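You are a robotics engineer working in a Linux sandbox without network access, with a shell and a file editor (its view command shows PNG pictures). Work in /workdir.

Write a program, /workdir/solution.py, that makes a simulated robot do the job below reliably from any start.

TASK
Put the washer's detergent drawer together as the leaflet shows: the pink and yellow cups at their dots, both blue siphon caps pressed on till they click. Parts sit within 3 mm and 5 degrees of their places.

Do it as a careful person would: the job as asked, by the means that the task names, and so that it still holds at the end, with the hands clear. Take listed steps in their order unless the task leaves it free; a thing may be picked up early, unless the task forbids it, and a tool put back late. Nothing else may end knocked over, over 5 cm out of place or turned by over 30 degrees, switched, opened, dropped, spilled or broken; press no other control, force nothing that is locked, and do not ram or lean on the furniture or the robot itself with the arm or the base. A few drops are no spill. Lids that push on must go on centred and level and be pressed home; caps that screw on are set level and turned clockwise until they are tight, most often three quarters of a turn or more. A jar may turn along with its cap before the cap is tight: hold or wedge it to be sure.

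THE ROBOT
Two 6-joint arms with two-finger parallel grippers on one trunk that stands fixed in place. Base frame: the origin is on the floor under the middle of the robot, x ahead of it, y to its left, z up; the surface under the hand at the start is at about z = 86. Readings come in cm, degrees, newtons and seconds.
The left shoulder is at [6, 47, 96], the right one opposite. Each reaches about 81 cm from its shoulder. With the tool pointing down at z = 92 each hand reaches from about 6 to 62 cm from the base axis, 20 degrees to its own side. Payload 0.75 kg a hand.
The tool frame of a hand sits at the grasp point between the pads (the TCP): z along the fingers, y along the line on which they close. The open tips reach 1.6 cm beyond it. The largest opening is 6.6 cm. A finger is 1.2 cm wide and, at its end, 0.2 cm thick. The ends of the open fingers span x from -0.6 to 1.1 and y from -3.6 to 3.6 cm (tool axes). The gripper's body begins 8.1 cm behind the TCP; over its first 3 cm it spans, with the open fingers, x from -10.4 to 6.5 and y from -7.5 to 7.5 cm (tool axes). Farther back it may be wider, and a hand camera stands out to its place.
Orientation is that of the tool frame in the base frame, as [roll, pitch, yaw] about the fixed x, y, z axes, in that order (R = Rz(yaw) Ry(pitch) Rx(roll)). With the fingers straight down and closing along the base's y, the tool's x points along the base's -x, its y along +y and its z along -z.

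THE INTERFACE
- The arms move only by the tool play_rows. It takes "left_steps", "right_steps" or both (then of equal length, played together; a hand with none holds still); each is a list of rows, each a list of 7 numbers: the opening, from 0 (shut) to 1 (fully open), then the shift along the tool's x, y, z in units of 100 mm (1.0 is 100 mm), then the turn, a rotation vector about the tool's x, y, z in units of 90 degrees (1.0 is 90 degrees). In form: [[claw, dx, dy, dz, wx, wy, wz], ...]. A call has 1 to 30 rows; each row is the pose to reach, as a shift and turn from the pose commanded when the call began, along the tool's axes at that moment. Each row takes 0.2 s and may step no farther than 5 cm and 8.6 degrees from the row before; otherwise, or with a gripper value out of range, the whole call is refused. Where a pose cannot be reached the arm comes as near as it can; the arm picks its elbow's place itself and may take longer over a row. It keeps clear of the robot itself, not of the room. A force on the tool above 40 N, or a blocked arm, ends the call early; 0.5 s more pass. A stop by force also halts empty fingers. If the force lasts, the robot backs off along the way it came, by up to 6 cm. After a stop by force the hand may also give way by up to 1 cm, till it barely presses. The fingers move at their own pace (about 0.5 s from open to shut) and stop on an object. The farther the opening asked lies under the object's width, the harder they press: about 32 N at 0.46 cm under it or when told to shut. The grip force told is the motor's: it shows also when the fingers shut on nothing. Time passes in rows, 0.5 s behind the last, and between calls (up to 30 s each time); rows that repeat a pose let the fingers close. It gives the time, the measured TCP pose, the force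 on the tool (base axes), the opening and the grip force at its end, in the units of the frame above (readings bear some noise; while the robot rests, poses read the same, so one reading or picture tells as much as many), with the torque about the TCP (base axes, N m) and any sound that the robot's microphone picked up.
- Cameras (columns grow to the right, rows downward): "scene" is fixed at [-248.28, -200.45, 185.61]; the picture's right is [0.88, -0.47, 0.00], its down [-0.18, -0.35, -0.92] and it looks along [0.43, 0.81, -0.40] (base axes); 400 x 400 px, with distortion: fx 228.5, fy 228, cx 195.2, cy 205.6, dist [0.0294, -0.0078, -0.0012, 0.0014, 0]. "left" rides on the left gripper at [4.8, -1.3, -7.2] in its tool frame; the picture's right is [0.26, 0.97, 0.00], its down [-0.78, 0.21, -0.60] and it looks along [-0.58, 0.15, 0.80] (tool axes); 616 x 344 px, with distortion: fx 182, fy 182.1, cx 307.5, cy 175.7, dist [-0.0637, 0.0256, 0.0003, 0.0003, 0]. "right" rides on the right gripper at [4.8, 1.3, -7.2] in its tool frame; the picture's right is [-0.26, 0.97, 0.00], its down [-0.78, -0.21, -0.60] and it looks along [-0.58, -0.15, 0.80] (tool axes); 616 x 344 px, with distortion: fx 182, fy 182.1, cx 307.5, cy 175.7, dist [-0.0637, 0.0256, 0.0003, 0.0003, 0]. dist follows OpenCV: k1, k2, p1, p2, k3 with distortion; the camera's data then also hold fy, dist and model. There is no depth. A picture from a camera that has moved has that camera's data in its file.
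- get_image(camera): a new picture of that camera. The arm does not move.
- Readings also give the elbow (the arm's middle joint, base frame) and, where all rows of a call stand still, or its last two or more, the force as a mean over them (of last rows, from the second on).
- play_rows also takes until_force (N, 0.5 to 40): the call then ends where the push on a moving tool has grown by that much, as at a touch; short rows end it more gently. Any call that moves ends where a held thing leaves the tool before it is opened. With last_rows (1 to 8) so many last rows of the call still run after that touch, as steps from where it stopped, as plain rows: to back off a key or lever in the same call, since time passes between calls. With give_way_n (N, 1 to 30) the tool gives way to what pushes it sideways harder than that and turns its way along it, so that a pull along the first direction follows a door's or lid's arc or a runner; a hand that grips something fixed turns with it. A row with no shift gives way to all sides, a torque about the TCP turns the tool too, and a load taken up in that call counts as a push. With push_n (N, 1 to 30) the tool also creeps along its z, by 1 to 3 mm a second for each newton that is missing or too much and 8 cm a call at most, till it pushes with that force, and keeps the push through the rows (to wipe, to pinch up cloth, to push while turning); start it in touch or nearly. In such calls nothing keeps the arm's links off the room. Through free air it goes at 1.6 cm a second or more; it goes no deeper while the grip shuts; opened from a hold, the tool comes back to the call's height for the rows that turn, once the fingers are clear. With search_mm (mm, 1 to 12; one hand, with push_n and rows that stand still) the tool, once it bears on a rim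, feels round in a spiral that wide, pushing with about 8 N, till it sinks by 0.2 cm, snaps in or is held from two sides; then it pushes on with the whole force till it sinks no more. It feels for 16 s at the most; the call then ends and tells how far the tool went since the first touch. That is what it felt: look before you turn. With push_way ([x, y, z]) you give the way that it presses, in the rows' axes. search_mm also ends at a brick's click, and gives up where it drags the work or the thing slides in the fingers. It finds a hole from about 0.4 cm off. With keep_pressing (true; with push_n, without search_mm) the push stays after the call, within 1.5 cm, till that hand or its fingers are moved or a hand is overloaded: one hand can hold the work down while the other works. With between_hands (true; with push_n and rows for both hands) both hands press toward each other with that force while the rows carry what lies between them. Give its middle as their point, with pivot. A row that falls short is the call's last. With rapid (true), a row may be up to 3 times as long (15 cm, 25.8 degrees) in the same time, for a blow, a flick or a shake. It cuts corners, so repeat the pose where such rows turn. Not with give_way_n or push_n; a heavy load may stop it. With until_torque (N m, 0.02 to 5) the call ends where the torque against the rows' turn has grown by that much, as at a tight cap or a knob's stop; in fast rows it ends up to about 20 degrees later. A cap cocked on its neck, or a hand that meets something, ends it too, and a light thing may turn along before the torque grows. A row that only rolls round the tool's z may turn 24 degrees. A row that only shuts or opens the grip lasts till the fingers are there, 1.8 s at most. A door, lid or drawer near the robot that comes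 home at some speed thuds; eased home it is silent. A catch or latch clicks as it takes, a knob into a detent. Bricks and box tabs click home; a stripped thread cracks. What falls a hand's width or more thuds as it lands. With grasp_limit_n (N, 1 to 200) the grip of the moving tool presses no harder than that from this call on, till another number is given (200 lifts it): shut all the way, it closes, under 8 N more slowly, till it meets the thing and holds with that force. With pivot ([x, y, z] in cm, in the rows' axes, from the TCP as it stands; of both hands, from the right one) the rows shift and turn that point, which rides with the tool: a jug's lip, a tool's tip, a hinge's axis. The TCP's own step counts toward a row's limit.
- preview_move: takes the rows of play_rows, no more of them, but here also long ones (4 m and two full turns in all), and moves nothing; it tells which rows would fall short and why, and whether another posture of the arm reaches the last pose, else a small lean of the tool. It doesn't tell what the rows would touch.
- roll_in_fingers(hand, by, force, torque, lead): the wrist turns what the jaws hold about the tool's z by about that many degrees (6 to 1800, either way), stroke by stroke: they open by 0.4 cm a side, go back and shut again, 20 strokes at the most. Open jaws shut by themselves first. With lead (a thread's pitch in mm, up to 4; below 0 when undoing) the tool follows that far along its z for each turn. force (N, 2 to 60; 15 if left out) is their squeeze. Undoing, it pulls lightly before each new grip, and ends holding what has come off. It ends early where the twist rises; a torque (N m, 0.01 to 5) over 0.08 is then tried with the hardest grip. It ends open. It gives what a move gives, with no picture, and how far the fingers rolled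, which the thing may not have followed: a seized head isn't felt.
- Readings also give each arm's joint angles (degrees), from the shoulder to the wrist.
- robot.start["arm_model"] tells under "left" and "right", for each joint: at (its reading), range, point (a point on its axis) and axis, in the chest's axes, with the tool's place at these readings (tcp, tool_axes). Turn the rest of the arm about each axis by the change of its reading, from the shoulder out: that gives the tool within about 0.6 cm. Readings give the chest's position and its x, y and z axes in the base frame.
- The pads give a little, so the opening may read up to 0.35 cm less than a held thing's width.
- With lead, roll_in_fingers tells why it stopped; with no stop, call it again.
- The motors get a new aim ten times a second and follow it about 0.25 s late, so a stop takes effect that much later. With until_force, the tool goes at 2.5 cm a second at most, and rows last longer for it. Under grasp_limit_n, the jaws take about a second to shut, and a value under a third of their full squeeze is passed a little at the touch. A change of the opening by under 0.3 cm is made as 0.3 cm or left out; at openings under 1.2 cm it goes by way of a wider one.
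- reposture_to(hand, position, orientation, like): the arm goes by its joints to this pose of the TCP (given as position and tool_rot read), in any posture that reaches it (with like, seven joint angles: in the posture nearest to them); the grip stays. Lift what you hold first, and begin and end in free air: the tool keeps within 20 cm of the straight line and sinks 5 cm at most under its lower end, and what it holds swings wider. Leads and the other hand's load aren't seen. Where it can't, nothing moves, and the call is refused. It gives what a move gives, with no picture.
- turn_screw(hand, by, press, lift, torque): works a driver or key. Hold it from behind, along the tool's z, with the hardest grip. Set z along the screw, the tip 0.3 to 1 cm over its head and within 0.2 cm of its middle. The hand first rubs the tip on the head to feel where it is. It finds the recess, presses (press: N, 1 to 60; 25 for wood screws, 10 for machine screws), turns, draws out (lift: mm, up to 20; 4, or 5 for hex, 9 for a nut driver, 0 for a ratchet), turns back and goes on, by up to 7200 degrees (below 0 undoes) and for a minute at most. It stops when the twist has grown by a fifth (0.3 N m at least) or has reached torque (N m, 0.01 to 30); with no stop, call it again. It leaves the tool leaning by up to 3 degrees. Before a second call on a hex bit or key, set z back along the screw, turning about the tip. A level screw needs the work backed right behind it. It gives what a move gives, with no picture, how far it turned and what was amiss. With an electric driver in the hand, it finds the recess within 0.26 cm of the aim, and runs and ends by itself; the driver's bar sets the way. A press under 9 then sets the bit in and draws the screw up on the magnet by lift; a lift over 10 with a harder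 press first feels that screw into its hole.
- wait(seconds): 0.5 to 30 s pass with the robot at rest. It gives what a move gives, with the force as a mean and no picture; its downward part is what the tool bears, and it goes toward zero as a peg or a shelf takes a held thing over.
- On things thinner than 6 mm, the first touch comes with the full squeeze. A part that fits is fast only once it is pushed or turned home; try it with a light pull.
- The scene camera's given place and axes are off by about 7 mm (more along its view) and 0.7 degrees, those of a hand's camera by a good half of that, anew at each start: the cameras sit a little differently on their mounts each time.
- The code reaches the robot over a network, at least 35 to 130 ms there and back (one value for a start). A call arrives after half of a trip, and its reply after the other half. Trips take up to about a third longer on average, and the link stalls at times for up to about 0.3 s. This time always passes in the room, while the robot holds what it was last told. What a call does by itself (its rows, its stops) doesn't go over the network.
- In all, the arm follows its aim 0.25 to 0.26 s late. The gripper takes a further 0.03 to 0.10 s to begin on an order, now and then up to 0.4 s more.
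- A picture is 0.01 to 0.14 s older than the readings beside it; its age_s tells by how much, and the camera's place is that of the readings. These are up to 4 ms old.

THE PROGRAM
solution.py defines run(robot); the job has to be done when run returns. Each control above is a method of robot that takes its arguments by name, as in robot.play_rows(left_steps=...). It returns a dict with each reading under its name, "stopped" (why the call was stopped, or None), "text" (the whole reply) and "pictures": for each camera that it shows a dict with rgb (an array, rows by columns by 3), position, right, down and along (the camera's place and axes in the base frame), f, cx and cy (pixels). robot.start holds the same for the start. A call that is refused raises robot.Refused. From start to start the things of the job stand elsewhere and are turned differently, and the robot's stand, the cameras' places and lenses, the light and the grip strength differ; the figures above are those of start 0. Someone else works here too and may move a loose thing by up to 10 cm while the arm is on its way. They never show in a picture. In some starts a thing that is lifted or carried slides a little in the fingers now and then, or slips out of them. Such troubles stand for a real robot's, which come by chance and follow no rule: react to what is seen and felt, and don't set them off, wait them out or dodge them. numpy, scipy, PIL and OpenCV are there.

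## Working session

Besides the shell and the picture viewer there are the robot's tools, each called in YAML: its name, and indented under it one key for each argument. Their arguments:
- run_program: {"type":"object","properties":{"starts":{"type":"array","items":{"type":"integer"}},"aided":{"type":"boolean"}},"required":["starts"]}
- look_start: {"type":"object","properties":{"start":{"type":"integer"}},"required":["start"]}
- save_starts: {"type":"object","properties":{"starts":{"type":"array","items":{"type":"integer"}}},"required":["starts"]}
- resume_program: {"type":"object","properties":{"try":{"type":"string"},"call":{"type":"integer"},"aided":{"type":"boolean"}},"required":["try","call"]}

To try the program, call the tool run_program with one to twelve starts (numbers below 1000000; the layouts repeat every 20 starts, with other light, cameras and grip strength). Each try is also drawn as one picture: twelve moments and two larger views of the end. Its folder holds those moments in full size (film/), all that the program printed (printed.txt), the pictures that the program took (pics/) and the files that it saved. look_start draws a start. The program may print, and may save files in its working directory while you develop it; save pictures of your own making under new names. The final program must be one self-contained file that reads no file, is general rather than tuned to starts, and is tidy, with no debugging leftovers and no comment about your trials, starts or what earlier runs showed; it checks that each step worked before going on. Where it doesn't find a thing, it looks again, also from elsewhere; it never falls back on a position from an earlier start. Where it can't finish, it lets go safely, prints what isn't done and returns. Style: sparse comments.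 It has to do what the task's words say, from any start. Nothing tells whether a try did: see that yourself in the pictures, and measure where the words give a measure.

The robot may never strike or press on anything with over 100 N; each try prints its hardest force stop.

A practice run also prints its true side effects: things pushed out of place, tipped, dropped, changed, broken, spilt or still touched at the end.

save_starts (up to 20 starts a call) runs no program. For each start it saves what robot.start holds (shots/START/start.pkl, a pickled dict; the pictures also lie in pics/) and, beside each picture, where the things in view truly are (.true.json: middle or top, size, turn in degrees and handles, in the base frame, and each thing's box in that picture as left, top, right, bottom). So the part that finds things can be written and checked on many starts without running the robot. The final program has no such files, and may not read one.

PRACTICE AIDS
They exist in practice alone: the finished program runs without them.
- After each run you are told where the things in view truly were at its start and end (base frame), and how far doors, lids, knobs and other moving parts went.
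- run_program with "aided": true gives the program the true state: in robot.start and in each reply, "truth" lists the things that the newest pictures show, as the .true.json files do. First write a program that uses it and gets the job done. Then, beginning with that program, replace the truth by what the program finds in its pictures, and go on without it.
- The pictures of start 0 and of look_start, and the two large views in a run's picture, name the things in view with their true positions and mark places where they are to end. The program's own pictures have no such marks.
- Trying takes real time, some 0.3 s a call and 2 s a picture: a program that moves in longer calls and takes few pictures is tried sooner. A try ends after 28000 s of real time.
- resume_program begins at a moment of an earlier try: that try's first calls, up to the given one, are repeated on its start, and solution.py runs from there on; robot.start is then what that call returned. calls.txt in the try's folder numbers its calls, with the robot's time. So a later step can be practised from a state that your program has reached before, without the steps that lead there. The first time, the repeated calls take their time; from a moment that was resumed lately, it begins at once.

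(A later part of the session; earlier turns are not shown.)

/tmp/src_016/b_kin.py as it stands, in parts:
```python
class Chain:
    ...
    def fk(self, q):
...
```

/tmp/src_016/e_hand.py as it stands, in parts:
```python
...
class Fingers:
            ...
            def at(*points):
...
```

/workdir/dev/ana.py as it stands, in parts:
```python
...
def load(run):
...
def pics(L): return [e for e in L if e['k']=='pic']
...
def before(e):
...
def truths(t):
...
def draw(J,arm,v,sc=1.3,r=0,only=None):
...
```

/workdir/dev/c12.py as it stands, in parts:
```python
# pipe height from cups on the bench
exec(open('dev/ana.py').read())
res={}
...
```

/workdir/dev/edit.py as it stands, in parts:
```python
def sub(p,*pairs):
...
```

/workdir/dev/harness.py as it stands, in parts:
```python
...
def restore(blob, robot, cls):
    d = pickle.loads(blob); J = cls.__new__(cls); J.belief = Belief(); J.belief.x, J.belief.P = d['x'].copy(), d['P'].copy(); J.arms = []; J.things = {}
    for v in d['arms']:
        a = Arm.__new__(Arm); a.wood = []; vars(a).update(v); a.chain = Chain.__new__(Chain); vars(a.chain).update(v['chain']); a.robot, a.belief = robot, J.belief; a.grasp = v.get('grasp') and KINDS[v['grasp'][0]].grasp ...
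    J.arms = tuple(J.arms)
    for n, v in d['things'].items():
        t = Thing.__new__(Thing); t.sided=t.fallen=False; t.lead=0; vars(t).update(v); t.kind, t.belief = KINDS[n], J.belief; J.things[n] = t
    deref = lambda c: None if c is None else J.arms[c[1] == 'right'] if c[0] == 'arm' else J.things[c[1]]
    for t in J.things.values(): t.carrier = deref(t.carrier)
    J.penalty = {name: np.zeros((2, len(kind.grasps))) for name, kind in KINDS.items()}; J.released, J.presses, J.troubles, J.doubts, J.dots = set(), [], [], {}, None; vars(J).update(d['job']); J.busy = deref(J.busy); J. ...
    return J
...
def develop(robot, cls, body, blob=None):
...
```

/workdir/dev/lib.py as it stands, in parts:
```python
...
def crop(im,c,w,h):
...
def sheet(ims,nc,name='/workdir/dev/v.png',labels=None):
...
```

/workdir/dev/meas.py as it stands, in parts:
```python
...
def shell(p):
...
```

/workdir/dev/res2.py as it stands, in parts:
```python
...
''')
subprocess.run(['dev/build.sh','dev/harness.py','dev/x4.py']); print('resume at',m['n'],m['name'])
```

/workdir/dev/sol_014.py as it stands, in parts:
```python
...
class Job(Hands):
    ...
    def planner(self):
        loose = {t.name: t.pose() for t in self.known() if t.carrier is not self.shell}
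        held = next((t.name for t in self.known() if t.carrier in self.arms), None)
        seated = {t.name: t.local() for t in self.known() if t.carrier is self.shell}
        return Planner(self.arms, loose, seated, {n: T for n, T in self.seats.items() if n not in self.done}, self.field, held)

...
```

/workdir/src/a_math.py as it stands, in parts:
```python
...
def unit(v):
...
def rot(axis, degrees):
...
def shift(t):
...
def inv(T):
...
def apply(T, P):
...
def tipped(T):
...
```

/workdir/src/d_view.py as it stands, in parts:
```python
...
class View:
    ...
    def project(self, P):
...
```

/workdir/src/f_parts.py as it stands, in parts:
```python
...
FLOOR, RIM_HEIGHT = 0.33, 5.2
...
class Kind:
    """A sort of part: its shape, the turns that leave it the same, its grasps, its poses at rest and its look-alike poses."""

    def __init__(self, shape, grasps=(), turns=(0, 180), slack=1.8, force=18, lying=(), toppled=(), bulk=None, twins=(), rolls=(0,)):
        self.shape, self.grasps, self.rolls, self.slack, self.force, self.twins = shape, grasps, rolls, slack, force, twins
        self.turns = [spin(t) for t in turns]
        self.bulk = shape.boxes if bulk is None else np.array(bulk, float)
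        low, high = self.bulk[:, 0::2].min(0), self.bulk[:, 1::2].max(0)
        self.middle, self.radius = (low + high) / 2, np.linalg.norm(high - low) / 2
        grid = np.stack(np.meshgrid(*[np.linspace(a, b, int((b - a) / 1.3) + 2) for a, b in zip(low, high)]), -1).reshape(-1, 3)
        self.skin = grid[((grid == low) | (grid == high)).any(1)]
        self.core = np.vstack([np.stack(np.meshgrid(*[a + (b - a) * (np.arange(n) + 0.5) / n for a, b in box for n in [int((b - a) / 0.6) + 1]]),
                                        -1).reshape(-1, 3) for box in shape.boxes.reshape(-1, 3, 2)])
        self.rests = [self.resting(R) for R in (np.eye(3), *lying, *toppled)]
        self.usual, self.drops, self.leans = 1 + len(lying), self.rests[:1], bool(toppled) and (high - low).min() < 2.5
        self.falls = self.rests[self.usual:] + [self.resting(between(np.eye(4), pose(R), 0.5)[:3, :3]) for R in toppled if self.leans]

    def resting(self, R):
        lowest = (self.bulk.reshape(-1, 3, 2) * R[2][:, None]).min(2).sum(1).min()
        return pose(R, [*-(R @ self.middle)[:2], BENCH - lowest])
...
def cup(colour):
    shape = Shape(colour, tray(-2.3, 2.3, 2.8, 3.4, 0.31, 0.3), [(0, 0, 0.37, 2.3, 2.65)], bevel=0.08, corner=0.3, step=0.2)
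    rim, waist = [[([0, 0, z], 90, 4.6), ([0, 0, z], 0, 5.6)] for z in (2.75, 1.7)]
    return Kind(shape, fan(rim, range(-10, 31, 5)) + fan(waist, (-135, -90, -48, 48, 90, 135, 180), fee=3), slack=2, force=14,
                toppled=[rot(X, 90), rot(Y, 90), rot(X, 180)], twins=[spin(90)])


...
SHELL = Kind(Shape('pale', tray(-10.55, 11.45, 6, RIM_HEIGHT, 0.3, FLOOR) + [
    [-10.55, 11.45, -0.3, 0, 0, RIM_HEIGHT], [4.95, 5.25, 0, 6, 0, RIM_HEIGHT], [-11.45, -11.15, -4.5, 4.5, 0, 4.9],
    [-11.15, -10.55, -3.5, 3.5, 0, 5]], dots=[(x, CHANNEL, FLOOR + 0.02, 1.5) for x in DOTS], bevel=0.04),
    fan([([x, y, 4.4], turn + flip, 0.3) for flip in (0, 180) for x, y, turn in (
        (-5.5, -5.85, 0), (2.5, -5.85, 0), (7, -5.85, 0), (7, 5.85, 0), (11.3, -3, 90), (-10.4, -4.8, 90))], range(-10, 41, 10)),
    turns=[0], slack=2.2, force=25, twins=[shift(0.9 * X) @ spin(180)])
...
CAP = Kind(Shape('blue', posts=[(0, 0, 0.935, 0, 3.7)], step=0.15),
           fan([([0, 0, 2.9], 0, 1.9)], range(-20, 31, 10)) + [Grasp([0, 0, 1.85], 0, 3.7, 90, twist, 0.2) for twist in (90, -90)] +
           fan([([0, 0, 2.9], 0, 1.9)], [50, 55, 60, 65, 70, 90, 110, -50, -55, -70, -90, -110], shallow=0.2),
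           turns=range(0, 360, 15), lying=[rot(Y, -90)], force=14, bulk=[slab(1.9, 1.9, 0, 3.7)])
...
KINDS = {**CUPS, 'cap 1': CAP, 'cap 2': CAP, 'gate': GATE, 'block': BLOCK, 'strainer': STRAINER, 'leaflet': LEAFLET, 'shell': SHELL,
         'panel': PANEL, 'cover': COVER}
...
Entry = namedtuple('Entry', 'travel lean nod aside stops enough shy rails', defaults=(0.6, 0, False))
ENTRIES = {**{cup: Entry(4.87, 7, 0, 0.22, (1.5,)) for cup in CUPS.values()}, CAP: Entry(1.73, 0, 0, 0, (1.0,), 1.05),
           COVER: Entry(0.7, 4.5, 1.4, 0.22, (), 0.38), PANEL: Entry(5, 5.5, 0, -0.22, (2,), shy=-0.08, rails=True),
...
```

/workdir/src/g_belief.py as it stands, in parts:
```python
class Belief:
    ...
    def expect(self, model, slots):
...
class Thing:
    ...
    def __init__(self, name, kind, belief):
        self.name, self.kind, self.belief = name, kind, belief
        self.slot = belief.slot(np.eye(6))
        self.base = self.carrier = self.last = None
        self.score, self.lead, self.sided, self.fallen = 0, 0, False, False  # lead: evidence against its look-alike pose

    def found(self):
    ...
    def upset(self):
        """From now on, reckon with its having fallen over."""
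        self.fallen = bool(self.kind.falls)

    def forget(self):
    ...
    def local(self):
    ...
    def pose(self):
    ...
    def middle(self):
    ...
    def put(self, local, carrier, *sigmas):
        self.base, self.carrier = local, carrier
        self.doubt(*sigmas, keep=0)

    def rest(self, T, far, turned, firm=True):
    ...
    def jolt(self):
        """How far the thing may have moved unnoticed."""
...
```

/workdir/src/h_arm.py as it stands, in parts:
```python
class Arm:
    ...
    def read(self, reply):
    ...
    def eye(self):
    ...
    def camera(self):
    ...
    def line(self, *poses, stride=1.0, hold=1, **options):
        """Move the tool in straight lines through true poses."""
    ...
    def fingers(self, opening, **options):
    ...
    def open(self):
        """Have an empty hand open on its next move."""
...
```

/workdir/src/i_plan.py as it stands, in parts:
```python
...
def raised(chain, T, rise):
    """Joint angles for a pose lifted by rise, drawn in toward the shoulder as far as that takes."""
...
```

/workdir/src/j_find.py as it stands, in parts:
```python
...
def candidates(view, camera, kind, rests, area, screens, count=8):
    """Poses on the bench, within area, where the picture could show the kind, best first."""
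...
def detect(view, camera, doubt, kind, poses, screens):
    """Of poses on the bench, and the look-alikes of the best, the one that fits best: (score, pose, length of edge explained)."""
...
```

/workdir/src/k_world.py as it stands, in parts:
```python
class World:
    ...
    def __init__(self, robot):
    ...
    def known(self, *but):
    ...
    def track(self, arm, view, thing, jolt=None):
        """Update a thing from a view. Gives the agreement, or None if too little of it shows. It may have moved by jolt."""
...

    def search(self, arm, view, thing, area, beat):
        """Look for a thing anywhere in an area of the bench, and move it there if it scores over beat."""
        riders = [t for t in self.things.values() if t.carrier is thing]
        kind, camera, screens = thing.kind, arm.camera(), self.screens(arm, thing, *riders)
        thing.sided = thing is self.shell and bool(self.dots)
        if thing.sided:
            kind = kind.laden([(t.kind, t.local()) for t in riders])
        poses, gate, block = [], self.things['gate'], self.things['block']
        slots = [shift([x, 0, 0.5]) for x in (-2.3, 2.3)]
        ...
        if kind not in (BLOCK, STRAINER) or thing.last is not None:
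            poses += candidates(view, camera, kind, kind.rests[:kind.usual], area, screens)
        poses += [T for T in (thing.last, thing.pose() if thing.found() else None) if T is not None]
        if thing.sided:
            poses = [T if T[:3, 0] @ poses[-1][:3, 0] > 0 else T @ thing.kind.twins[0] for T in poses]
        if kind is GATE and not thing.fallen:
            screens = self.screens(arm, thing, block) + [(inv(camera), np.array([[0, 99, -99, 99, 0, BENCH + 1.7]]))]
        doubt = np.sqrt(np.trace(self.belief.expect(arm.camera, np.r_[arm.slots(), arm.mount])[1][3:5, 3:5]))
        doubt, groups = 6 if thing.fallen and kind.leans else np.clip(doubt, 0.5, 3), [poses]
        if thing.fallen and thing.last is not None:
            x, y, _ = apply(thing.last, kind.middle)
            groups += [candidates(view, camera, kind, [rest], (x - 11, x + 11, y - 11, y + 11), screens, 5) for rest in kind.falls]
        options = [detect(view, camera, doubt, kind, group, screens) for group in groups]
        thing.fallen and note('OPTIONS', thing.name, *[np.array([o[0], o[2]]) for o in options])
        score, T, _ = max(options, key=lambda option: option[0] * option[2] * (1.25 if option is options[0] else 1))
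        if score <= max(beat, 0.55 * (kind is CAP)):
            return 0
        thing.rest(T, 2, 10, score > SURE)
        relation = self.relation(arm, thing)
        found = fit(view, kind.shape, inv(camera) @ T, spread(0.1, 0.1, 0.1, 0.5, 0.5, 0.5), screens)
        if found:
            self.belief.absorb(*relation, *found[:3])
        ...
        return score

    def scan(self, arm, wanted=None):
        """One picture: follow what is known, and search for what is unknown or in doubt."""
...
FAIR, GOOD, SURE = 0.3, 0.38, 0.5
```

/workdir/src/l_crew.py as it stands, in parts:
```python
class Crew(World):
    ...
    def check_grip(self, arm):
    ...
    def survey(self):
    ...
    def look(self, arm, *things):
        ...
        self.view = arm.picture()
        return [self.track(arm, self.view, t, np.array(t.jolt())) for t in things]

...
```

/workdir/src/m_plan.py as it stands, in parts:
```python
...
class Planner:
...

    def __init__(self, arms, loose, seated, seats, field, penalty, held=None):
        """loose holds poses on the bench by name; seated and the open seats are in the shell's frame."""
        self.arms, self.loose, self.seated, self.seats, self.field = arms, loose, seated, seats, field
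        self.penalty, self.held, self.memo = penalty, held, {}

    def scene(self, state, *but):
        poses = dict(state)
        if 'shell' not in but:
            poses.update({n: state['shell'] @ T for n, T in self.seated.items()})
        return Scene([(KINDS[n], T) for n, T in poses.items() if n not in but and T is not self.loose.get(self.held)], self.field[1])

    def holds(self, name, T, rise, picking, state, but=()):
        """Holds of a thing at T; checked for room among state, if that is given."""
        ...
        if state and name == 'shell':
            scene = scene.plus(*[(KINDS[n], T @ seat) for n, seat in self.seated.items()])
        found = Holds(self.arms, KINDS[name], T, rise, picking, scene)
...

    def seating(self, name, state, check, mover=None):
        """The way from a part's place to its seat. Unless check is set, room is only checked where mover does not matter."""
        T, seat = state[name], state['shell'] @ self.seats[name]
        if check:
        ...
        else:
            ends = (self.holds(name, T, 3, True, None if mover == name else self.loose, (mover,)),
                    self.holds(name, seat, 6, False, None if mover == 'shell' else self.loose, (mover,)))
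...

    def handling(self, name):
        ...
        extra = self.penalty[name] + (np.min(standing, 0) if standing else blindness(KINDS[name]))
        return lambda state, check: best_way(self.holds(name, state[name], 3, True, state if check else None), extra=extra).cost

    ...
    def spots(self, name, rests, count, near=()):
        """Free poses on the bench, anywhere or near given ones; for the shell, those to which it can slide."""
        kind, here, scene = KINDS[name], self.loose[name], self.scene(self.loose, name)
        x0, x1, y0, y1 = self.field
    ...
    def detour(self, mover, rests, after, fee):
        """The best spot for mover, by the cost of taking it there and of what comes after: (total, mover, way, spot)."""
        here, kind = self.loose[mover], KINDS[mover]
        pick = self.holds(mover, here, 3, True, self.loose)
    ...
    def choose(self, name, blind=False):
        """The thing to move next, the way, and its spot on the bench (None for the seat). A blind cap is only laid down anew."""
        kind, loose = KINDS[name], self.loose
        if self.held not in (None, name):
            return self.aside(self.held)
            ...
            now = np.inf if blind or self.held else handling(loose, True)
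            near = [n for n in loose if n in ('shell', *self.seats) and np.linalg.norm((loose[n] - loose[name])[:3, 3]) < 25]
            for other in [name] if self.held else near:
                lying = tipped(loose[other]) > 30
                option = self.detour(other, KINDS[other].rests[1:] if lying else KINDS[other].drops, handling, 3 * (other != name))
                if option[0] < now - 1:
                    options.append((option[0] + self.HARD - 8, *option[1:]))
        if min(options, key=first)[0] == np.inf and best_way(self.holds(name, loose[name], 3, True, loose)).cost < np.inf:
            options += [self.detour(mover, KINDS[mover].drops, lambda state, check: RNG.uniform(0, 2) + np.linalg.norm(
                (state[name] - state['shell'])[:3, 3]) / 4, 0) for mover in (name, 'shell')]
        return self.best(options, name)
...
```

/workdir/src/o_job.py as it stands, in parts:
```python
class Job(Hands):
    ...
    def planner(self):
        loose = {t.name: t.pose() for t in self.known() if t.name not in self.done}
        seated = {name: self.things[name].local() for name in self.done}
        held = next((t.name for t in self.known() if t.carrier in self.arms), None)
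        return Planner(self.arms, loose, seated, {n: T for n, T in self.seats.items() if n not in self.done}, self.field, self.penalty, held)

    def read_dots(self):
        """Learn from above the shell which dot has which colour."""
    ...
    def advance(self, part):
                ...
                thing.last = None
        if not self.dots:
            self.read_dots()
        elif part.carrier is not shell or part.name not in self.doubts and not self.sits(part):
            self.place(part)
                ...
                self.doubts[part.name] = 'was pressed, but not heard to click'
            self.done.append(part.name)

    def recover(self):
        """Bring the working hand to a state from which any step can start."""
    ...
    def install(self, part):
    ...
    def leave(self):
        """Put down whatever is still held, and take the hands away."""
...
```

```bash
cd /workdir && export OMP_NUM_THREADS=1; python - <<'E'
exec(open('dev/edit.py').read())
sub('src/f_parts.py','[(0, 0, 0.37, 2.3, 2.65)]','[(0, 0, 0.43, 2.4, 2.8)]','CAP: Entry(1.73,','CAP: Entry(1.88,')
sub('src/g_belief.py','''        self.score, self.lead, self.sided, self.fallen = 0, 0, False, False  # lead: evidence against its look-alike pose
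''','''        self.score = self.lead = 0  # lead: evidence against its look-alike pose
        self.sided = self.fallen = self.fixed = False
''')
sub('src/l_crew.py','self.track(arm, self.view, t, np.array(t.jolt())) for','self.track(arm, self.view, t, None if t.fixed else np.array(t.jolt())) for')
sub('src/o_job.py','''            self.done.append(part.name)
''','''            self.done.append(part.name)
            part.fixed = True
''')
sub('dev/harness.py','t.sided=t.fallen=False;','t.sided=t.fallen=False; t.fixed=n in d["job"].get("done",());')
E
cat dev/x5.py; cat src/i_plan.py; awk '/TROUBLE the strainer/{f=1} f' runs/027_start70/notes.txt | grep -v " J " | cut -c1-150 | head -12
```

```text
class Dropper(Job):
    def topple(self, name, R):
        thing = self.things[name]
        if not thing.found(): self.locate(thing)
        _, mover, way, spot = self.planner().detour(name, [shift(0.3 * Z) @ thing.kind.resting(R if name != 'panel' else np.eye(3))], lambda s, c: 0, 0)
        arm = way.arm
        try:
            self.take(thing, way); self.lift(arm, 3)
            T = spot @ self.carry(arm, thing, spot, 3, (3, 5))
            if name == 'panel': T = shift(0.6 * Z) @ T @ pose(R)
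            self.steer(arm, thing, T); arm.fingers(6.6); arm.line(shift(5 * Z) @ arm.pose()); arm.fingers(0)
            thing.put(shift(-5 * Z) @ thing.pose(), None, 1, 1, 1, 1, 1, 1); thing.upset(); thing.forget(); arm.grasp = None
            note('DROPPED', name)
        except Trouble as t:
            note('TROUBLE', t)
        self.recover()

    def drops(self):
        self.survey(); self.read_dots()
        for name, R in (('pink', rot(Y, 75)), ('panel', rot(Y, -20))):
            self.topple(name, R)
            self.troubles = [''] * 15
            self.install(self.things[name])
        self.leave(); print(self.done, self.doubts)

def run(robot):
    develop(robot, Dropper, Dropper.drops)


@lru_cache(None)
def hand_points(opening):
    """Points on the fingers and the gripper's body in the tool frame, and the room each needs."""
    fingers = [[x, side * (opening / 2 + y), 1.6 - t] for t in (0, 0.5, 1, 1.5, 2, 2.7, 3.4, 4.2, 5, 6, 7, 8, 9) for side in (-1, 1)
               for x in (-0.07 - 0.35 * t, 0.39, 0.84 + 0.21 * t + 0.8 * (t > 5.5)) for y in (0, min(0.26 + 0.41 * t, 2.8))]
    body = [[x, y, z] for x0, x1, half, z0, z1 in ((-2.6, 2.4, 7.6, -10.1, -7.6), (-10.8, -3, 3, -13.7, -9.7), (3, 6.6, 2, -9.2, -7.1))
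            for x in np.linspace(x0, x1, int((x1 - x0) / 1.5) + 2) for y in np.linspace(-half, half, int(half / 0.75) + 2) for z in (z0, z1)]
    return np.array(fingers + body), np.r_[[0.05] * len(fingers), [0.6] * len(body)]


class Scene:
    """Obstacles: (kind, pose) pairs, the bench, and the clutter behind the line x = back."""

    def __init__(self, items, back):
        self.items, self.back = items, back
        self.solids = [(inv(T), apply(T, kind.middle), kind.radius, kind.bulk) for kind, T in items]

    def plus(self, *items):
        return Scene(self.items + list(items), self.back)

    def gaps(self, P, cap=3.0):
        x, z = P[:, 0] - self.back, P[:, 2] - BENCH
        gap = np.minimum(cap, np.minimum(np.maximum(11 - x, z - 20), np.maximum(2 - x, z - 4.5)))
        for to_local, middle, radius, boxes in self.solids:
            near = np.linalg.norm(P - middle, axis=1) < radius + cap
            if near.any():
                gap[near] = np.minimum(gap[near], gap_to(apply(to_local, P[near]), boxes))
        return gap

    def room(self, chain, q, opening, load=None):
        """Clearance of the fingers and their load, and of the rest of the arm, beyond what they need."""
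        elbow, wrist, T = chain.joints(q)
        points, need = hand_points(round(opening, 1))
        if load is not None:
            points, need = np.vstack([points, load]), np.r_[need, np.zeros(len(load))]
        P = apply(T, points)
        gap = np.minimum(self.gaps(P), P[:, 2] - BENCH - 0.1) - need
        links = np.vstack([wrist + np.linspace(0, 8, 4)[:, None] * T[:3, 2], np.linspace(wrist, elbow, 14)])
        return gap[need < 0.5].min(), min(gap[need > 0.5].min(), self.gaps(links, 7.0).min() - 4.0)


def raised(chain, T, rise):
    """Joint angles for a pose lifted by rise, drawn in toward the shoulder as far as that takes."""
    inward = unit((chain.shoulder - T[:3, 3]) * [1, 1, 0])
    for back in np.arange(0, 30, 1.5):
        q = chain.ik(shift(rise * Z + back * inward) @ T)
        if q is not None and q[2] - chain.crook > 16 and q[4] < chain.limits[4, 1] - 2:
            return q
    return None


def route(arm, goal, scene, load):
    """The shortest of some paths in joint angles that keeps clear of the scene."""
    chain, start = arm.chain, arm.angles()
    ends = [chain.fk(q) for q in (start, goal)]
    near = [min(scene.room(chain, q, arm.span(), load)) - 0.25 for q in (start, goal)]

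    def samples(path):
        return np.vstack([np.linspace(a, b, int(np.abs((b - a) / [2, 2, 2, 4, 4, 8]).max()) + 2) for a, b in zip([start, *path], path)])

    def shortfall(path):
        worst = 0
        for q in samples(path):
            at = chain.fk(q)[:3, 3]
            need = min(2.0, *[gap + 0.2 * np.linalg.norm(at - T[:3, 3]) for gap, T in zip(near, ends)])
            worst = max(worst, need - min(scene.room(chain, q, arm.span(), load)))
            if worst > best[0]:
                break
        return worst

    def roundabout():
        for _ in range(400):
            vias = [raised(chain, shift(RNG.normal(0, RNG.choice([2, 6, 12]), 3) * [1, 1, 0]) @ T, RNG.uniform(0, 16)) for T in ends]
            if best[0] > 0.6 and all(q is not None for q in vias):
                yield [*vias, goal]

    paths, low = [[goal]], min(T[2, 3] for T in ends)
    for height in low + np.array([2.5, 5, 8, 12, 17, 23, 29]):
        a, b = [raised(chain, T, max(0, height - T[2, 3])) for T in ends]
        if a is not None and b is not None:
            between_ends = (a + b) / 2
            paths += [[a, goal], [b, goal], [a, b, goal]] + [[a, between_ends + [0, -lean, lean, 0, 0, 0], b, goal] for lean in (10, 25)]
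    paths.sort(key=lambda path: np.abs(np.diff([start, *path], axis=0) / [2, 2, 2, 4, 4, 8]).max(1).sum())
    best = 3, None
    for path in chain_of(paths, roundabout()):
        worst = shortfall(path)
        if worst < best[0] - 0.05:
            best = worst, path
        if worst <= 0:
            break
    if best[0] > 1.5:
        raise Trouble('no free way for the arm')
    return best[1]


def aimed(yaw, tilt, point):
    return pose(rot(Z, yaw) @ rot(Y, 180 - tilt), point)


def vantages(arm, point, distance, scene, way, load):
    """Postures, easiest first, from which the camera sees a point clear of the fingers; if given, looking along way."""
    ray = unit([-0.22, 0, 1])
    T = np.array([aimed(yaw, tilt, point) for yaw in range(0, 360, 15) for tilt in range(-30, 46, 15)]) @ shift(-arm.lens[:3, 3] - distance * ray)
    wanted, leeway = (unit([0.3, 0, -1]), 25) if way is None else (unit(way), 12)
    q = arm.chain.solve(T)
    cost = arm.chain.strain(q) + (np.degrees(np.arccos(np.clip(T[:, :3, :3] @ ray @ wanted, -1, 1))) / leeway) ** 2
    return ((cost[k], q[k]) for k in np.argsort(cost) if cost[k] < np.inf and min(scene.room(arm.chain, q[k], 6.6, load)) > 2)


@lru_cache(64)
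def variants(kind, options, rolls):
    """For each grasp in every turn and roll: the level tool pose, the rolled one, and what the roll costs."""
    level = np.array([[turn @ g.tool for turn in kind.turns for _ in rolls] for g in options])
    tools = np.array([[turn @ (g.rolled(roll) if roll else g.tool) for turn in kind.turns for roll in rolls] for g in options])
    return level, tools, np.tile(np.abs(rolls) / 4, len(kind.turns)) + [[g.fee] for g in options]


class Holds:
    """The ways in which arms can hold a part at a pose and lift it by rise; cost is by arm, grasp and variant."""

    def __init__(self, arms, kind, T, rise, picking, scene=None, options=None):
        self.grasps = options or kind.grasps
        level, tools, extra = variants(kind, tuple(self.grasps), kind.rolls if picking else (0,))
        self.arms, self.tools, self.slack = arms, T @ tools, NARROW if picking else RELEASE
        self.scene = scene.plus((kind, T)) if scene and picking else scene
        self.low, self.high = [np.array([arm.chain.solve(shift(h * Z) @ self.tools) for arm in arms]) for h in (0, rise)]
        slope, lean = np.abs((T @ level)[..., 2, 1]), np.degrees(np.arccos(np.clip(-self.tools[..., 2, 2], -1, 1)))
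        self.cost = np.array([arm.chain.strain(a) + arm.chain.strain(b) for arm, a, b in zip(arms, self.low, self.high)]) / 2
        fits = (slope < (0.8 if picking and kind.leans else 0.25)) & (lean < np.where(self.tools[..., 2, 0] > 0, 50, 61))
        self.cost += np.where(fits, (lean / 35) ** 2 + np.minimum(60 * slope ** 2, 6) + extra, np.inf)
        self.bound, self.checked = self.cost.min(2), {}

    def check(self, a, g):
        """Raise the bound for an arm and grasp to the cost of its best variant that keeps clear; gives that tool pose."""
        if (a, g) not in self.checked:
            best, chain, opening = (np.inf, None), self.arms[a].chain, self.grasps[g].width + self.slack
            for v in np.argsort(self.cost[a, g]):
                if self.cost[a, g, v] >= best[0]:
                    break
                fingers, body = self.scene.room(chain, self.low[a, g, v], opening)
                cost = self.cost[a, g, v] + 2 * max(0, 1.2 - body) + 2 * max(0, 0.3 - fingers)
                if min(fingers, body) > 0 and cost < best[0] and min(self.scene.room(chain, self.high[a, g, v], opening)) > 0:
                    best = cost, self.tools[g, v]
            self.bound[a, g], self.checked[a, g] = best
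        return self.checked[a, g]


class Held:
    """The one hold of a part that is in a hand already."""

    def __init__(self, arms, kind):
        self.arms, self.grasps, self.scene, self.checked = arms, kind.grasps, None, {}
        self.bound = np.array([[0 if arm.grasp is grasp else np.inf for grasp in self.grasps] for arm in arms])


Way = namedtuple('Way', 'cost arm grasp tools', defaults=[None] * 3)


def best_way(*ends, extra=0):
    """The cheapest arm and grasp that serve all the given holds; those without a scene are not checked for room."""
    while True:
        total = sum(end.bound for end in ends) + extra
        a, g = np.unravel_index(total.argmin(), total.shape)
        if total[a, g] == np.inf:
            return Way(np.inf)
        unchecked = [end for end in ends if end.scene and (a, g) not in end.checked]
        if not unchecked:
            return Way(total[a, g], ends[0].arms[a], ends[0].grasps[g], [end.checked.get((a, g)) for end in ends])
        unchecked[0].check(a, g)
[332] TROUBLE the strainer slipped out
[334] MARK next strainer
[337] OPTIONS strainer [ 0.54 28.36] [0.25 6.6 ] [ 0.37 24.62]
[337] LOCATE strainer 0 0.54
[337] PLAN strainer strainer 0.06 left 5 1.40 None
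[341] look ['take', 'expect'] strainer 0.49 [-0.1   0.03  0.28 -0.55 -0.8  -0.86]
[343] look ['take', 'expect'] strainer 0.42 [ 0.11 -0.06  0.2  -0.23  0.11  0.18]
[345] look ['move', 'take'] strainer 0.37 [ 0.25 -0.28 -0.12 -0.68 -0.52  0.01]
[345] grip miss [ 0.22  0.06 -0.29  0.28  0.65  0.09]
[347] look ['move', 'take'] strainer 0.36 [ 0.09 -0.26 -0.1  -0.85  0.01  0.08]
[347] grip miss [ 0.2   0.1   0.   -0.05  0.98  0.09]
[349] look ['move', 'take'] strainer 0.44 [ 0.06 -0.14 -0.07 -0.25  0.17 -0.01]
```

```bash
cd /workdir && export OMP_NUM_THREADS=1; cp -r src /tmp/src_before_perch; python - <<'E'
exec(open('dev/edit.py').read())
sub('src/f_parts.py','''for R in toppled if self.leans]
''','''for R in toppled if self.leans]
        slants = [np.eye(3), *[rot(axis, a) for axis in (Y, X)[:1 + (len(turns) < 3)] for a in (22, 45, 68, 90)]]
        self.perches = [shift(height * Z) @ self.resting(R) for R in slants for height in np.linspace(FLOOR, RIM_HEIGHT, 4)]
''','"""A sort of part: its shape, the turns that leave it the same, its grasps, its poses at rest and its look-alike poses."""','"""A sort of part: its shape, its grasps, the turns that leave it the same, its look-alike poses, and how it may come to rest."""')
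sub('src/g_belief.py','self.fallen = bool(self.kind.falls)','self.fallen = self.kind is not SHELL','self.sided = self.fallen = self.fixed = False','self.sided = self.fallen = self.perched = self.fixed = False',
'''        self.base, self.carrier = local, carrier
''','''        self.base, self.carrier, self.perched = local, carrier, False
''')
sub('src/k_world.py','''        doubt, groups = 6 if thing.fallen and kind.leans else np.clip(doubt, 0.5, 3), [poses]
        if thing.fallen and thing.last is not None:
            x, y, _ = apply(thing.last, kind.middle)
            groups += [candidates(view, camera, kind, [rest], (x - 11, x + 11, y - 11, y + 11), screens, 5) for rest in kind.falls]
        options = [detect(view, camera, doubt, kind, group, screens) for group in groups]
        thing.fallen and note('OPTIONS', thing.name, *[np.array([o[0], o[2]]) for o in options])
        score, T, _ = max(options, key=lambda option: option[0] * option[2] * (1.25 if option is options[0] else 1))
        if score <= max(beat, 0.55 * (kind is CAP)):
            return 0
        thing.rest(T, 2, 10, score > SURE)
''','''        doubt, falls, perches = 6 if thing.fallen and kind.leans else np.clip(doubt, 0.5, 3), [], []
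        if thing.fallen and thing.last is not None:
            x, y, _ = apply(thing.last, kind.middle)
            near = x - 11, x + 11, y - 11, y + 11
            falls = [candidates(view, camera, kind, [rest], near, screens, 5) for rest in kind.falls]
            if self.by_shell(kind, thing.last, 5):
                perches = [T for T in candidates(view, camera, kind, kind.perches, near, (), 30) if self.by_shell(kind, T, 2)][:14]
        options = [detect(view, camera, doubt, kind, group, screens) for group in (poses, *falls)] + [detect(view, camera, 8, kind, perches, screens)]
        thing.fallen and note('OPTIONS', thing.name, *[np.array([o[0], o[2]]) for o in options])
        best = max(zip(options, [1.25, *[1] * len(falls), 0.85]), key=lambda pair: pair[0][0] * pair[0][2] * pair[1])[0]
        score, T, _ = best
        if score <= max(beat, 0.55 * (kind is CAP)):
            return 0
        if best is options[-1]:
            thing.put(T, None, 1, 1, 1, 8, 8, 8)
            thing.perched = True
        else:
            thing.rest(T, 2, 10, score > SURE)
''','''    def search(self, arm, view, thing, area, beat):''','''    def by_shell(self, kind, T, margin):
        """Whether a part at T is over the shell, or within a margin round it."""
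        return self.shell.found() and (np.abs(apply(inv(self.shell.pose()) @ T, kind.middle)[:2]) < SHELL.shape.high[:2] + margin).all()

    def search(self, arm, view, thing, area, beat):''')
sub('src/o_job.py','''        if not self.dots:
            self.read_dots()
''','''        if part.perched:
            part.put(inv(shell.pose()) @ part.pose(), shell, 0.4, 0.4, 0.4, 4, 4, 4)
        if not self.dots:
            self.read_dots()
''','''        loose = {t.name: t.pose() for t in self.known() if t.name not in self.done}
        seated = {name: self.things[name].local() for name in self.done}
''','''        loose = {t.name: t.pose() for t in self.known() if t.carrier is not self.shell}
        riding = {t.name: t.local() for t in self.known() if t.carrier is self.shell}
''','loose, seated, {','loose, riding, {')
sub('src/m_plan.py','''    def __init__(self, arms, loose, seated, seats, field, penalty, held=None):
        """loose holds poses on the bench by name; seated and the open seats are in the shell's frame."""
        self.arms, self.loose, self.seated, self.seats, self.field = arms, loose, seated, seats, field''','''    def __init__(self, arms, loose, riding, seats, field, penalty, held=None):
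        """loose holds poses on the bench by name; those riding in the shell and the open seats are in the shell's frame."""
        self.arms, self.loose, self.riding, self.seats, self.field = arms, loose, riding, seats, field''',
'''    def scene(self, state, *but):
        poses = dict(state)
        if 'shell' not in but:
            poses.update({n: state['shell'] @ T for n, T in self.seated.items()})
''','''    def at(self, name, state):
        return state[name] if name in state else state['shell'] @ self.riding[name]

    def scene(self, state, *but):
        poses = {n: self.at(n, state) for n in (*state, *self.riding) if n in state or 'shell' not in but}
''','for n, seat in self.seated.items()','for n, seat in self.riding.items()',
"T, seat = state[name], state['shell'] @ self.seats[name]","T, seat = self.at(name, state), state['shell'] @ self.seats[name]",
"None if mover == name else self.loose, (mover,)),","None if mover == name or name not in state else self.loose, (mover,)),",
"self.holds(name, state[name], 3, True, state if check else None)","self.holds(name, self.at(name, state), 3, True, state if check else None)",
"kind, here, scene = KINDS[name], self.loose[name], self.scene(self.loose, name)","kind, here, scene = KINDS[name], self.at(name, self.loose), self.scene(self.loose, name)",
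"here, kind = self.loose[mover], KINDS[mover]","here, kind = self.at(mover, self.loose), KINDS[mover]",
"kind, loose = KINDS[name], self.loose\n","kind, loose, here = KINDS[name], self.loose, self.at(name, self.loose)\n",
'''            near = [n for n in loose if n in ('shell', *self.seats) and np.linalg.norm((loose[n] - loose[name])[:3, 3]) < 25]
            for other in [name] if self.held else near:
                lying = tipped(loose[other]) > 30
''','''            near = [n for n in loose if n in ('shell', *self.seats) and n != name and np.linalg.norm((loose[n] - here)[:3, 3]) < 25]
            for other in [name] + near * (not self.held):
                lying = tipped(self.at(other, loose)) > 30
''',"self.holds(name, loose[name], 3, True, loose)","self.holds(name, here, 3, True, loose)","(state[name] - state['shell'])","(self.at(name, state) - state['shell'])")
sub('dev/harness.py','t.sided=t.fallen=False;','t.sided=t.fallen=t.perched=False;')
open('dev/x6.py','w').write('''
class Dropper(Job):
    def take(self, thing, way):
        self.origin = thing.middle()
        super().take(thing, way)

    def carry(self, arm, thing, T, rise, rises):
        turn = super().carry(arm, thing, T, rise, rises)
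        if rise == 6 and thing.name in self.todo:
            self.todo.remove(thing.name); rng = np.random.default_rng(int(abs(self.shell.pose()[0, 3]) * 1000) + len(self.todo))
            self.expect(arm, self.shell)
            d = rot(Z, rng.uniform(-25, 25)) @ unit((self.origin - thing.middle()) * [1, 1, 0]) * rng.uniform(1, 8)
            T = arm.pose(); T = pose(rot(Z, rng.uniform(-15, 15)) @ T[:3, :3], T[:3, 3] + d + 0.5 * Z)
            with suppress(Trouble): arm.line(T)
            arm.fingers(arm.width + 1.5); self.lift_(arm); arm.fingers(0)
            note('DROPPED', thing.name, apply(inv(self.shell.pose()), thing.middle()))
            self.check_grip(arm)
        return turn

    def lift_(self, arm): arm.line(arm.chain.fk(raised(arm.chain, arm.pose(), 3)))

    def drops(self):
        self.survey(); self.todo = list(DROP)
        for name in ORDER:
            self.troubles = [''] * 15
            if not self.install(self.things[name]):
                with suppress(Trouble): self.leave()
        self.leave(); print(self.done, self.doubts)

def run(robot):
    develop(robot, Dropper, Dropper.drops)
''')
E
echo "ORDER = DROP = ['pink', 'yellow', 'gate', 'strainer']" > dev/x7.py; dev/build.sh dev/harness.py dev/x6.py dev/x7.py
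cat > dev/r6.py <<'E'
# r6.py RUN:n:name -> search again with the present code, draw the result
exec(open('dev/ana.py').read())
import time
def note(*a): print('  ',*[x.round(2) if isinstance(x,np.ndarray) else x for x in a])
ims=[];lab=[]
for a in sys.argv[1:]:
    run,n,name=a.split(':'); name=name.replace('cap','cap '); L=load(run); e=next(x for x in pics(L) if x['n']==int(n)); J,arm=before(e); t=J.things[name]; t0=time.time()
    if t.found(): last=t.last; t.forget(); t.last=last
    t.upset(); v=J.scan(arm,[t]); tr=truths(e['truth']); S=[T for k,T,o in tr if k is SHELL]
    o=[(apply(inv(S[0]),o['centre']).round(1),o.get('tilt')) for k,_,o in tr if k is t.kind and S]
    print(a,t.found() and (apply(inv(J.shell.pose()),t.middle()).round(1),round(tipped(t.pose())),t.perched),'true',o,'t %.0f'%(time.time()-t0))
    uv=v.project(apply(inv(arm.camera()),t.middle() if t.found() else apply(t.last,t.kind.middle))); ims.append(crop(draw(J,arm,v,2.5,only=[name]),uv*2.5,380,300)); lab.append(a[4:])
sheet(ims,4,labels=lab)
E
python dev/r6.py 027_start61:63:yellow 027_start61:65:yellow 027_start61:67:yellow
```

```text
   OPTIONS yellow [0.29 7.72] [0 0] [0 0] [0 0] [  0.71 128.61]
027_start61:63:yellow (array([-0.8, -2.4,  5.5]), 39, True) true [(array([-0.7, -2.5,  5.6]), 39)] t 10
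   OPTIONS yellow [ 0.15 -0.82] [0 0] [0 0] [0 0] [  0.58 129.77]
027_start61:65:yellow (array([-0.8, -2.5,  5.5]), 38, True) true [(array([-0.7, -2.5,  5.6]), 39)] t 11
   OPTIONS yellow [ 0.17 -2.94] [0 0] [0 0] [0 0] [ 0.51 83.56]
027_start61:67:yellow (array([-0.5, -2.5,  5.4]), 39, True) true [(array([-0.7, -2.5,  5.6]), 39)] t 11
```

```bash
cd /workdir && ls && wc -l src/*.py && cat dev/build.sh && cat dev/x6.py dev/x7.py dev/x3.py && cat dev/harness.py | head -80
```

```text
__pycache__
dev
pics
runs
shots
solution.py
src
start0
   82 src/a_math.py
   53 src/b_kin.py
   82 src/c_shape.py
  171 src/d_view.py
   28 src/e_hand.py
  117 src/f_parts.py
  102 src/g_belief.py
  198 src/h_arm.py
  171 src/i_plan.py
  108 src/j_find.py
  154 src/k_world.py
  124 src/l_crew.py
  150 src/m_plan.py
  187 src/n_hands.py
  200 src/o_job.py
 1927 total
#!/bin/bash
# usage: dev/build.sh [extra files]; concatenates src + extras into solution.py
cd /workdir; cat src/*.py "$@" > solution.py; python3 -m py_compile solution.py

class Dropper(Job):
    def take(self, thing, way):
        self.origin = thing.middle()
        super().take(thing, way)

    def carry(self, arm, thing, T, rise, rises):
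        turn = super().carry(arm, thing, T, rise, rises)
        if rise == 6 and thing.name in self.todo:
            self.todo.remove(thing.name); rng = np.random.default_rng(int(abs(self.shell.pose()[0, 3]) * 1000) + len(self.todo))
            self.expect(arm, self.shell)
            d = rot(Z, rng.uniform(-25, 25)) @ unit((self.origin - thing.middle()) * [1, 1, 0]) * rng.uniform(1, 8)
            T = arm.pose(); T = pose(rot(Z, rng.uniform(-15, 15)) @ T[:3, :3], T[:3, 3] + d + 0.5 * Z)
            with suppress(Trouble): arm.line(T)
            arm.fingers(arm.width + 1.5); self.lift_(arm); arm.fingers(0)
            note('DROPPED', thing.name, apply(inv(self.shell.pose()), thing.middle()))
            self.check_grip(arm)
        return turn

    def lift_(self, arm): arm.line(arm.chain.fk(raised(arm.chain, arm.pose(), 3)))

    def drops(self):
        self.survey(); self.todo = list(DROP)
        for name in ORDER:
            self.troubles = [''] * 15
            if not self.install(self.things[name]):
                with suppress(Trouble): self.leave()
        self.leave(); print(self.done, self.doubts)

def run(robot):
    develop(robot, Dropper, Dropper.drops)
ORDER = DROP = ['pink', 'yellow', 'gate', 'strainer']
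def run(robot):
    develop(robot, Job, Job.work)


# ---- development harness (not part of the final program) ----
import pickle, base64, zlib, traceback, time as _time
LOG = []
class Recorder:
    def __init__(self, robot):
        self._r, self.start, self.Refused, self.n, self.truth, self.pic, self.t = robot, robot.start, robot.Refused, 0, robot.start.get('truth'), None, 0
    def __getattr__(self, name):
        def call(**kw):
            r = getattr(self._r, name)(**kw)
            self.n += 1; self.t = r.get('time_s', self.t)
            if r.get('truth'): self.truth = r['truth']
            if name == 'get_image':
                p = dict(r['pictures'][kw['camera']]); p['rgb'] = cv2.imencode('.png', p['rgb'])[1].tobytes(); self.pic = p
                LOG.append(dict(k='pic', n=self.n, side=kw['camera'], pic=p, truth=r.get('truth'), pre=snap(), tag=caller()))
            else:
                LOG.append(dict(k='move', n=self.n, name=name, kw=kw, tag=caller(), reply={k: v for k, v in r.items() if k not in ('pictures',)}))
                odd = [l for l in r['text'].split('\n') if any(w in l.lower() for w in ('sound', 'heard', 'click', 'thud'))]
                if r.get('stopped') or odd: note('REPLY', r.get('stopped'), odd)
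            return r
        return call
def caller():
    return '/'.join(f.name for f in traceback.extract_stack() if f.filename.endswith('solution.py') and f.name not in ('call', 'caller', 'run', 'send', 'picture', 'wrapped', 'main'))
JOB = None
def snap():
    J = JOB
    if J is None or not hasattr(J, 'things'): return None
    ref = lambda c: None if c is None else ('arm', c.side) if isinstance(c, Arm) else ('thing', c.name)
    plain = lambda o, skip: {k: v for k, v in vars(o).items() if k not in skip}
    return pickle.dumps(dict(x=J.belief.x, P=J.belief.P,
        arms=[{**plain(a, ('robot', 'belief', 'chain', 'reply')), 'grasp': a.grasp and next((n, k.grasps.index(a.grasp)) for n, k in KINDS.items() if a.grasp in k.grasps), 'reply': {k: v for k, v in a.reply.items() if k not in ('pictures', 'truth', 'arm_model')}, 'chain': vars(a.chain)} for a in J.arms],
        things={n: {**plain(t, ('belief', 'kind', 'carrier')), 'carrier': ref(t.carrier)} for n, t in J.things.items()},
        job={**plain(J, ('belief', 'arms', 'things', 'shell', 'busy', 'robot', 'view')), 'busy': ref(J.busy)}))
def oldgrasp(d,n,k):
    if 'penalty' in d['job'] or not n.startswith('cap') or k<6: return k
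    return next(i for i,g in enumerate(CAP.grasps) if g.width<2 and g.tilt==[-55,-55,55,60,65,70,90,-90][k-6])
def restore(blob, robot, cls):
    d = pickle.loads(blob); J = cls.__new__(cls); J.belief = Belief(); J.belief.x, J.belief.P = d['x'].copy(), d['P'].copy(); J.arms = []; J.things = {}
    for v in d['arms']:
        a = Arm.__new__(Arm); a.wood = []; vars(a).update(v); a.chain = Chain.__new__(Chain); vars(a.chain).update(v['chain']); a.robot, a.belief = robot, J.belief; a.grasp = v.get('grasp') and KINDS[v['grasp'][0]].grasps[oldgrasp(d,*v['grasp']) % len(KINDS[v['grasp'][0]].grasps)]; J.arms.append(a)
    J.arms = tuple(J.arms)
    for n, v in d['things'].items():
        t = Thing.__new__(Thing); t.sided=t.fallen=t.perched=False; t.fixed=n in d["job"].get("done",()); t.lead=0; vars(t).update(v); t.kind, t.belief = KINDS[n], J.belief; J.things[n] = t
    deref = lambda c: None if c is None else J.arms[c[1] == 'right'] if c[0] == 'arm' else J.things[c[1]]
    for t in J.things.values(): t.carrier = deref(t.carrier)
    J.penalty = {name: np.zeros((2, len(kind.grasps))) for name, kind in KINDS.items()}; J.released, J.presses, J.troubles, J.doubts, J.dots = set(), [], [], {}, None; vars(J).update(d['job']); J.busy = deref(J.busy); J.shell = J.things['shell']; J.robot = robot
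    return J
NOTES = []
def note(*a):
    NOTES.append(f'[{REC.n}] ' + ' '.join(np.array2string(x, precision=2, suppress_small=True, max_line_width=200) if isinstance(x, np.ndarray) else f'{x:.2f}' if isinstance(x, float) else str(x) for x in a))
def mark(name): LOG.append(dict(k='mark', n=REC.n, name=name, state=snap())); note('MARK', name)
_look = Crew.look
def wrapped(self, arm, *things, **kw):
    before = [t.pose() for t in things]; a0 = arm.pose()
    r = _look(self, arm, *things, **kw); LOG[-1]['post'] = snap(); LOG[-1]['scores'] = dict(zip([t.name for t in things], r))
    note('look', LOG[-1]['tag'].split('/')[-3:-1], *[x for t, s, T in zip(things, r, before) for x in (t.name, s if s is None else float(s), log6(inv(inv(a0) @ T) @ inv(arm.pose()) @ t.pose()))])
    return r
Crew.look = wrapped
def develop(robot, cls, body, blob=None):
    global JOB, REC
    REC = Recorder(robot); t0 = _time.time()
    try:
        if blob: JOB = restore(zlib.decompress(base64.b64decode(blob[0])), REC, cls); REC.n = blob[1]
        else: JOB = cls(REC)
        body(JOB)
    except Exception:
        note(traceback.format_exc()); print(traceback.format_exc()[-150:])
    LOG.append(dict(k='mark', n=REC.n, name='end', state=snap()))
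    note('real', _time.time() - t0, 'cpu', _time.process_time(), 'sim', float(REC.t))
    pickle.dump(LOG, open('log.pkl', 'wb')); open('notes.txt', 'w').write('\n'.join(NOTES) + '\n')
```

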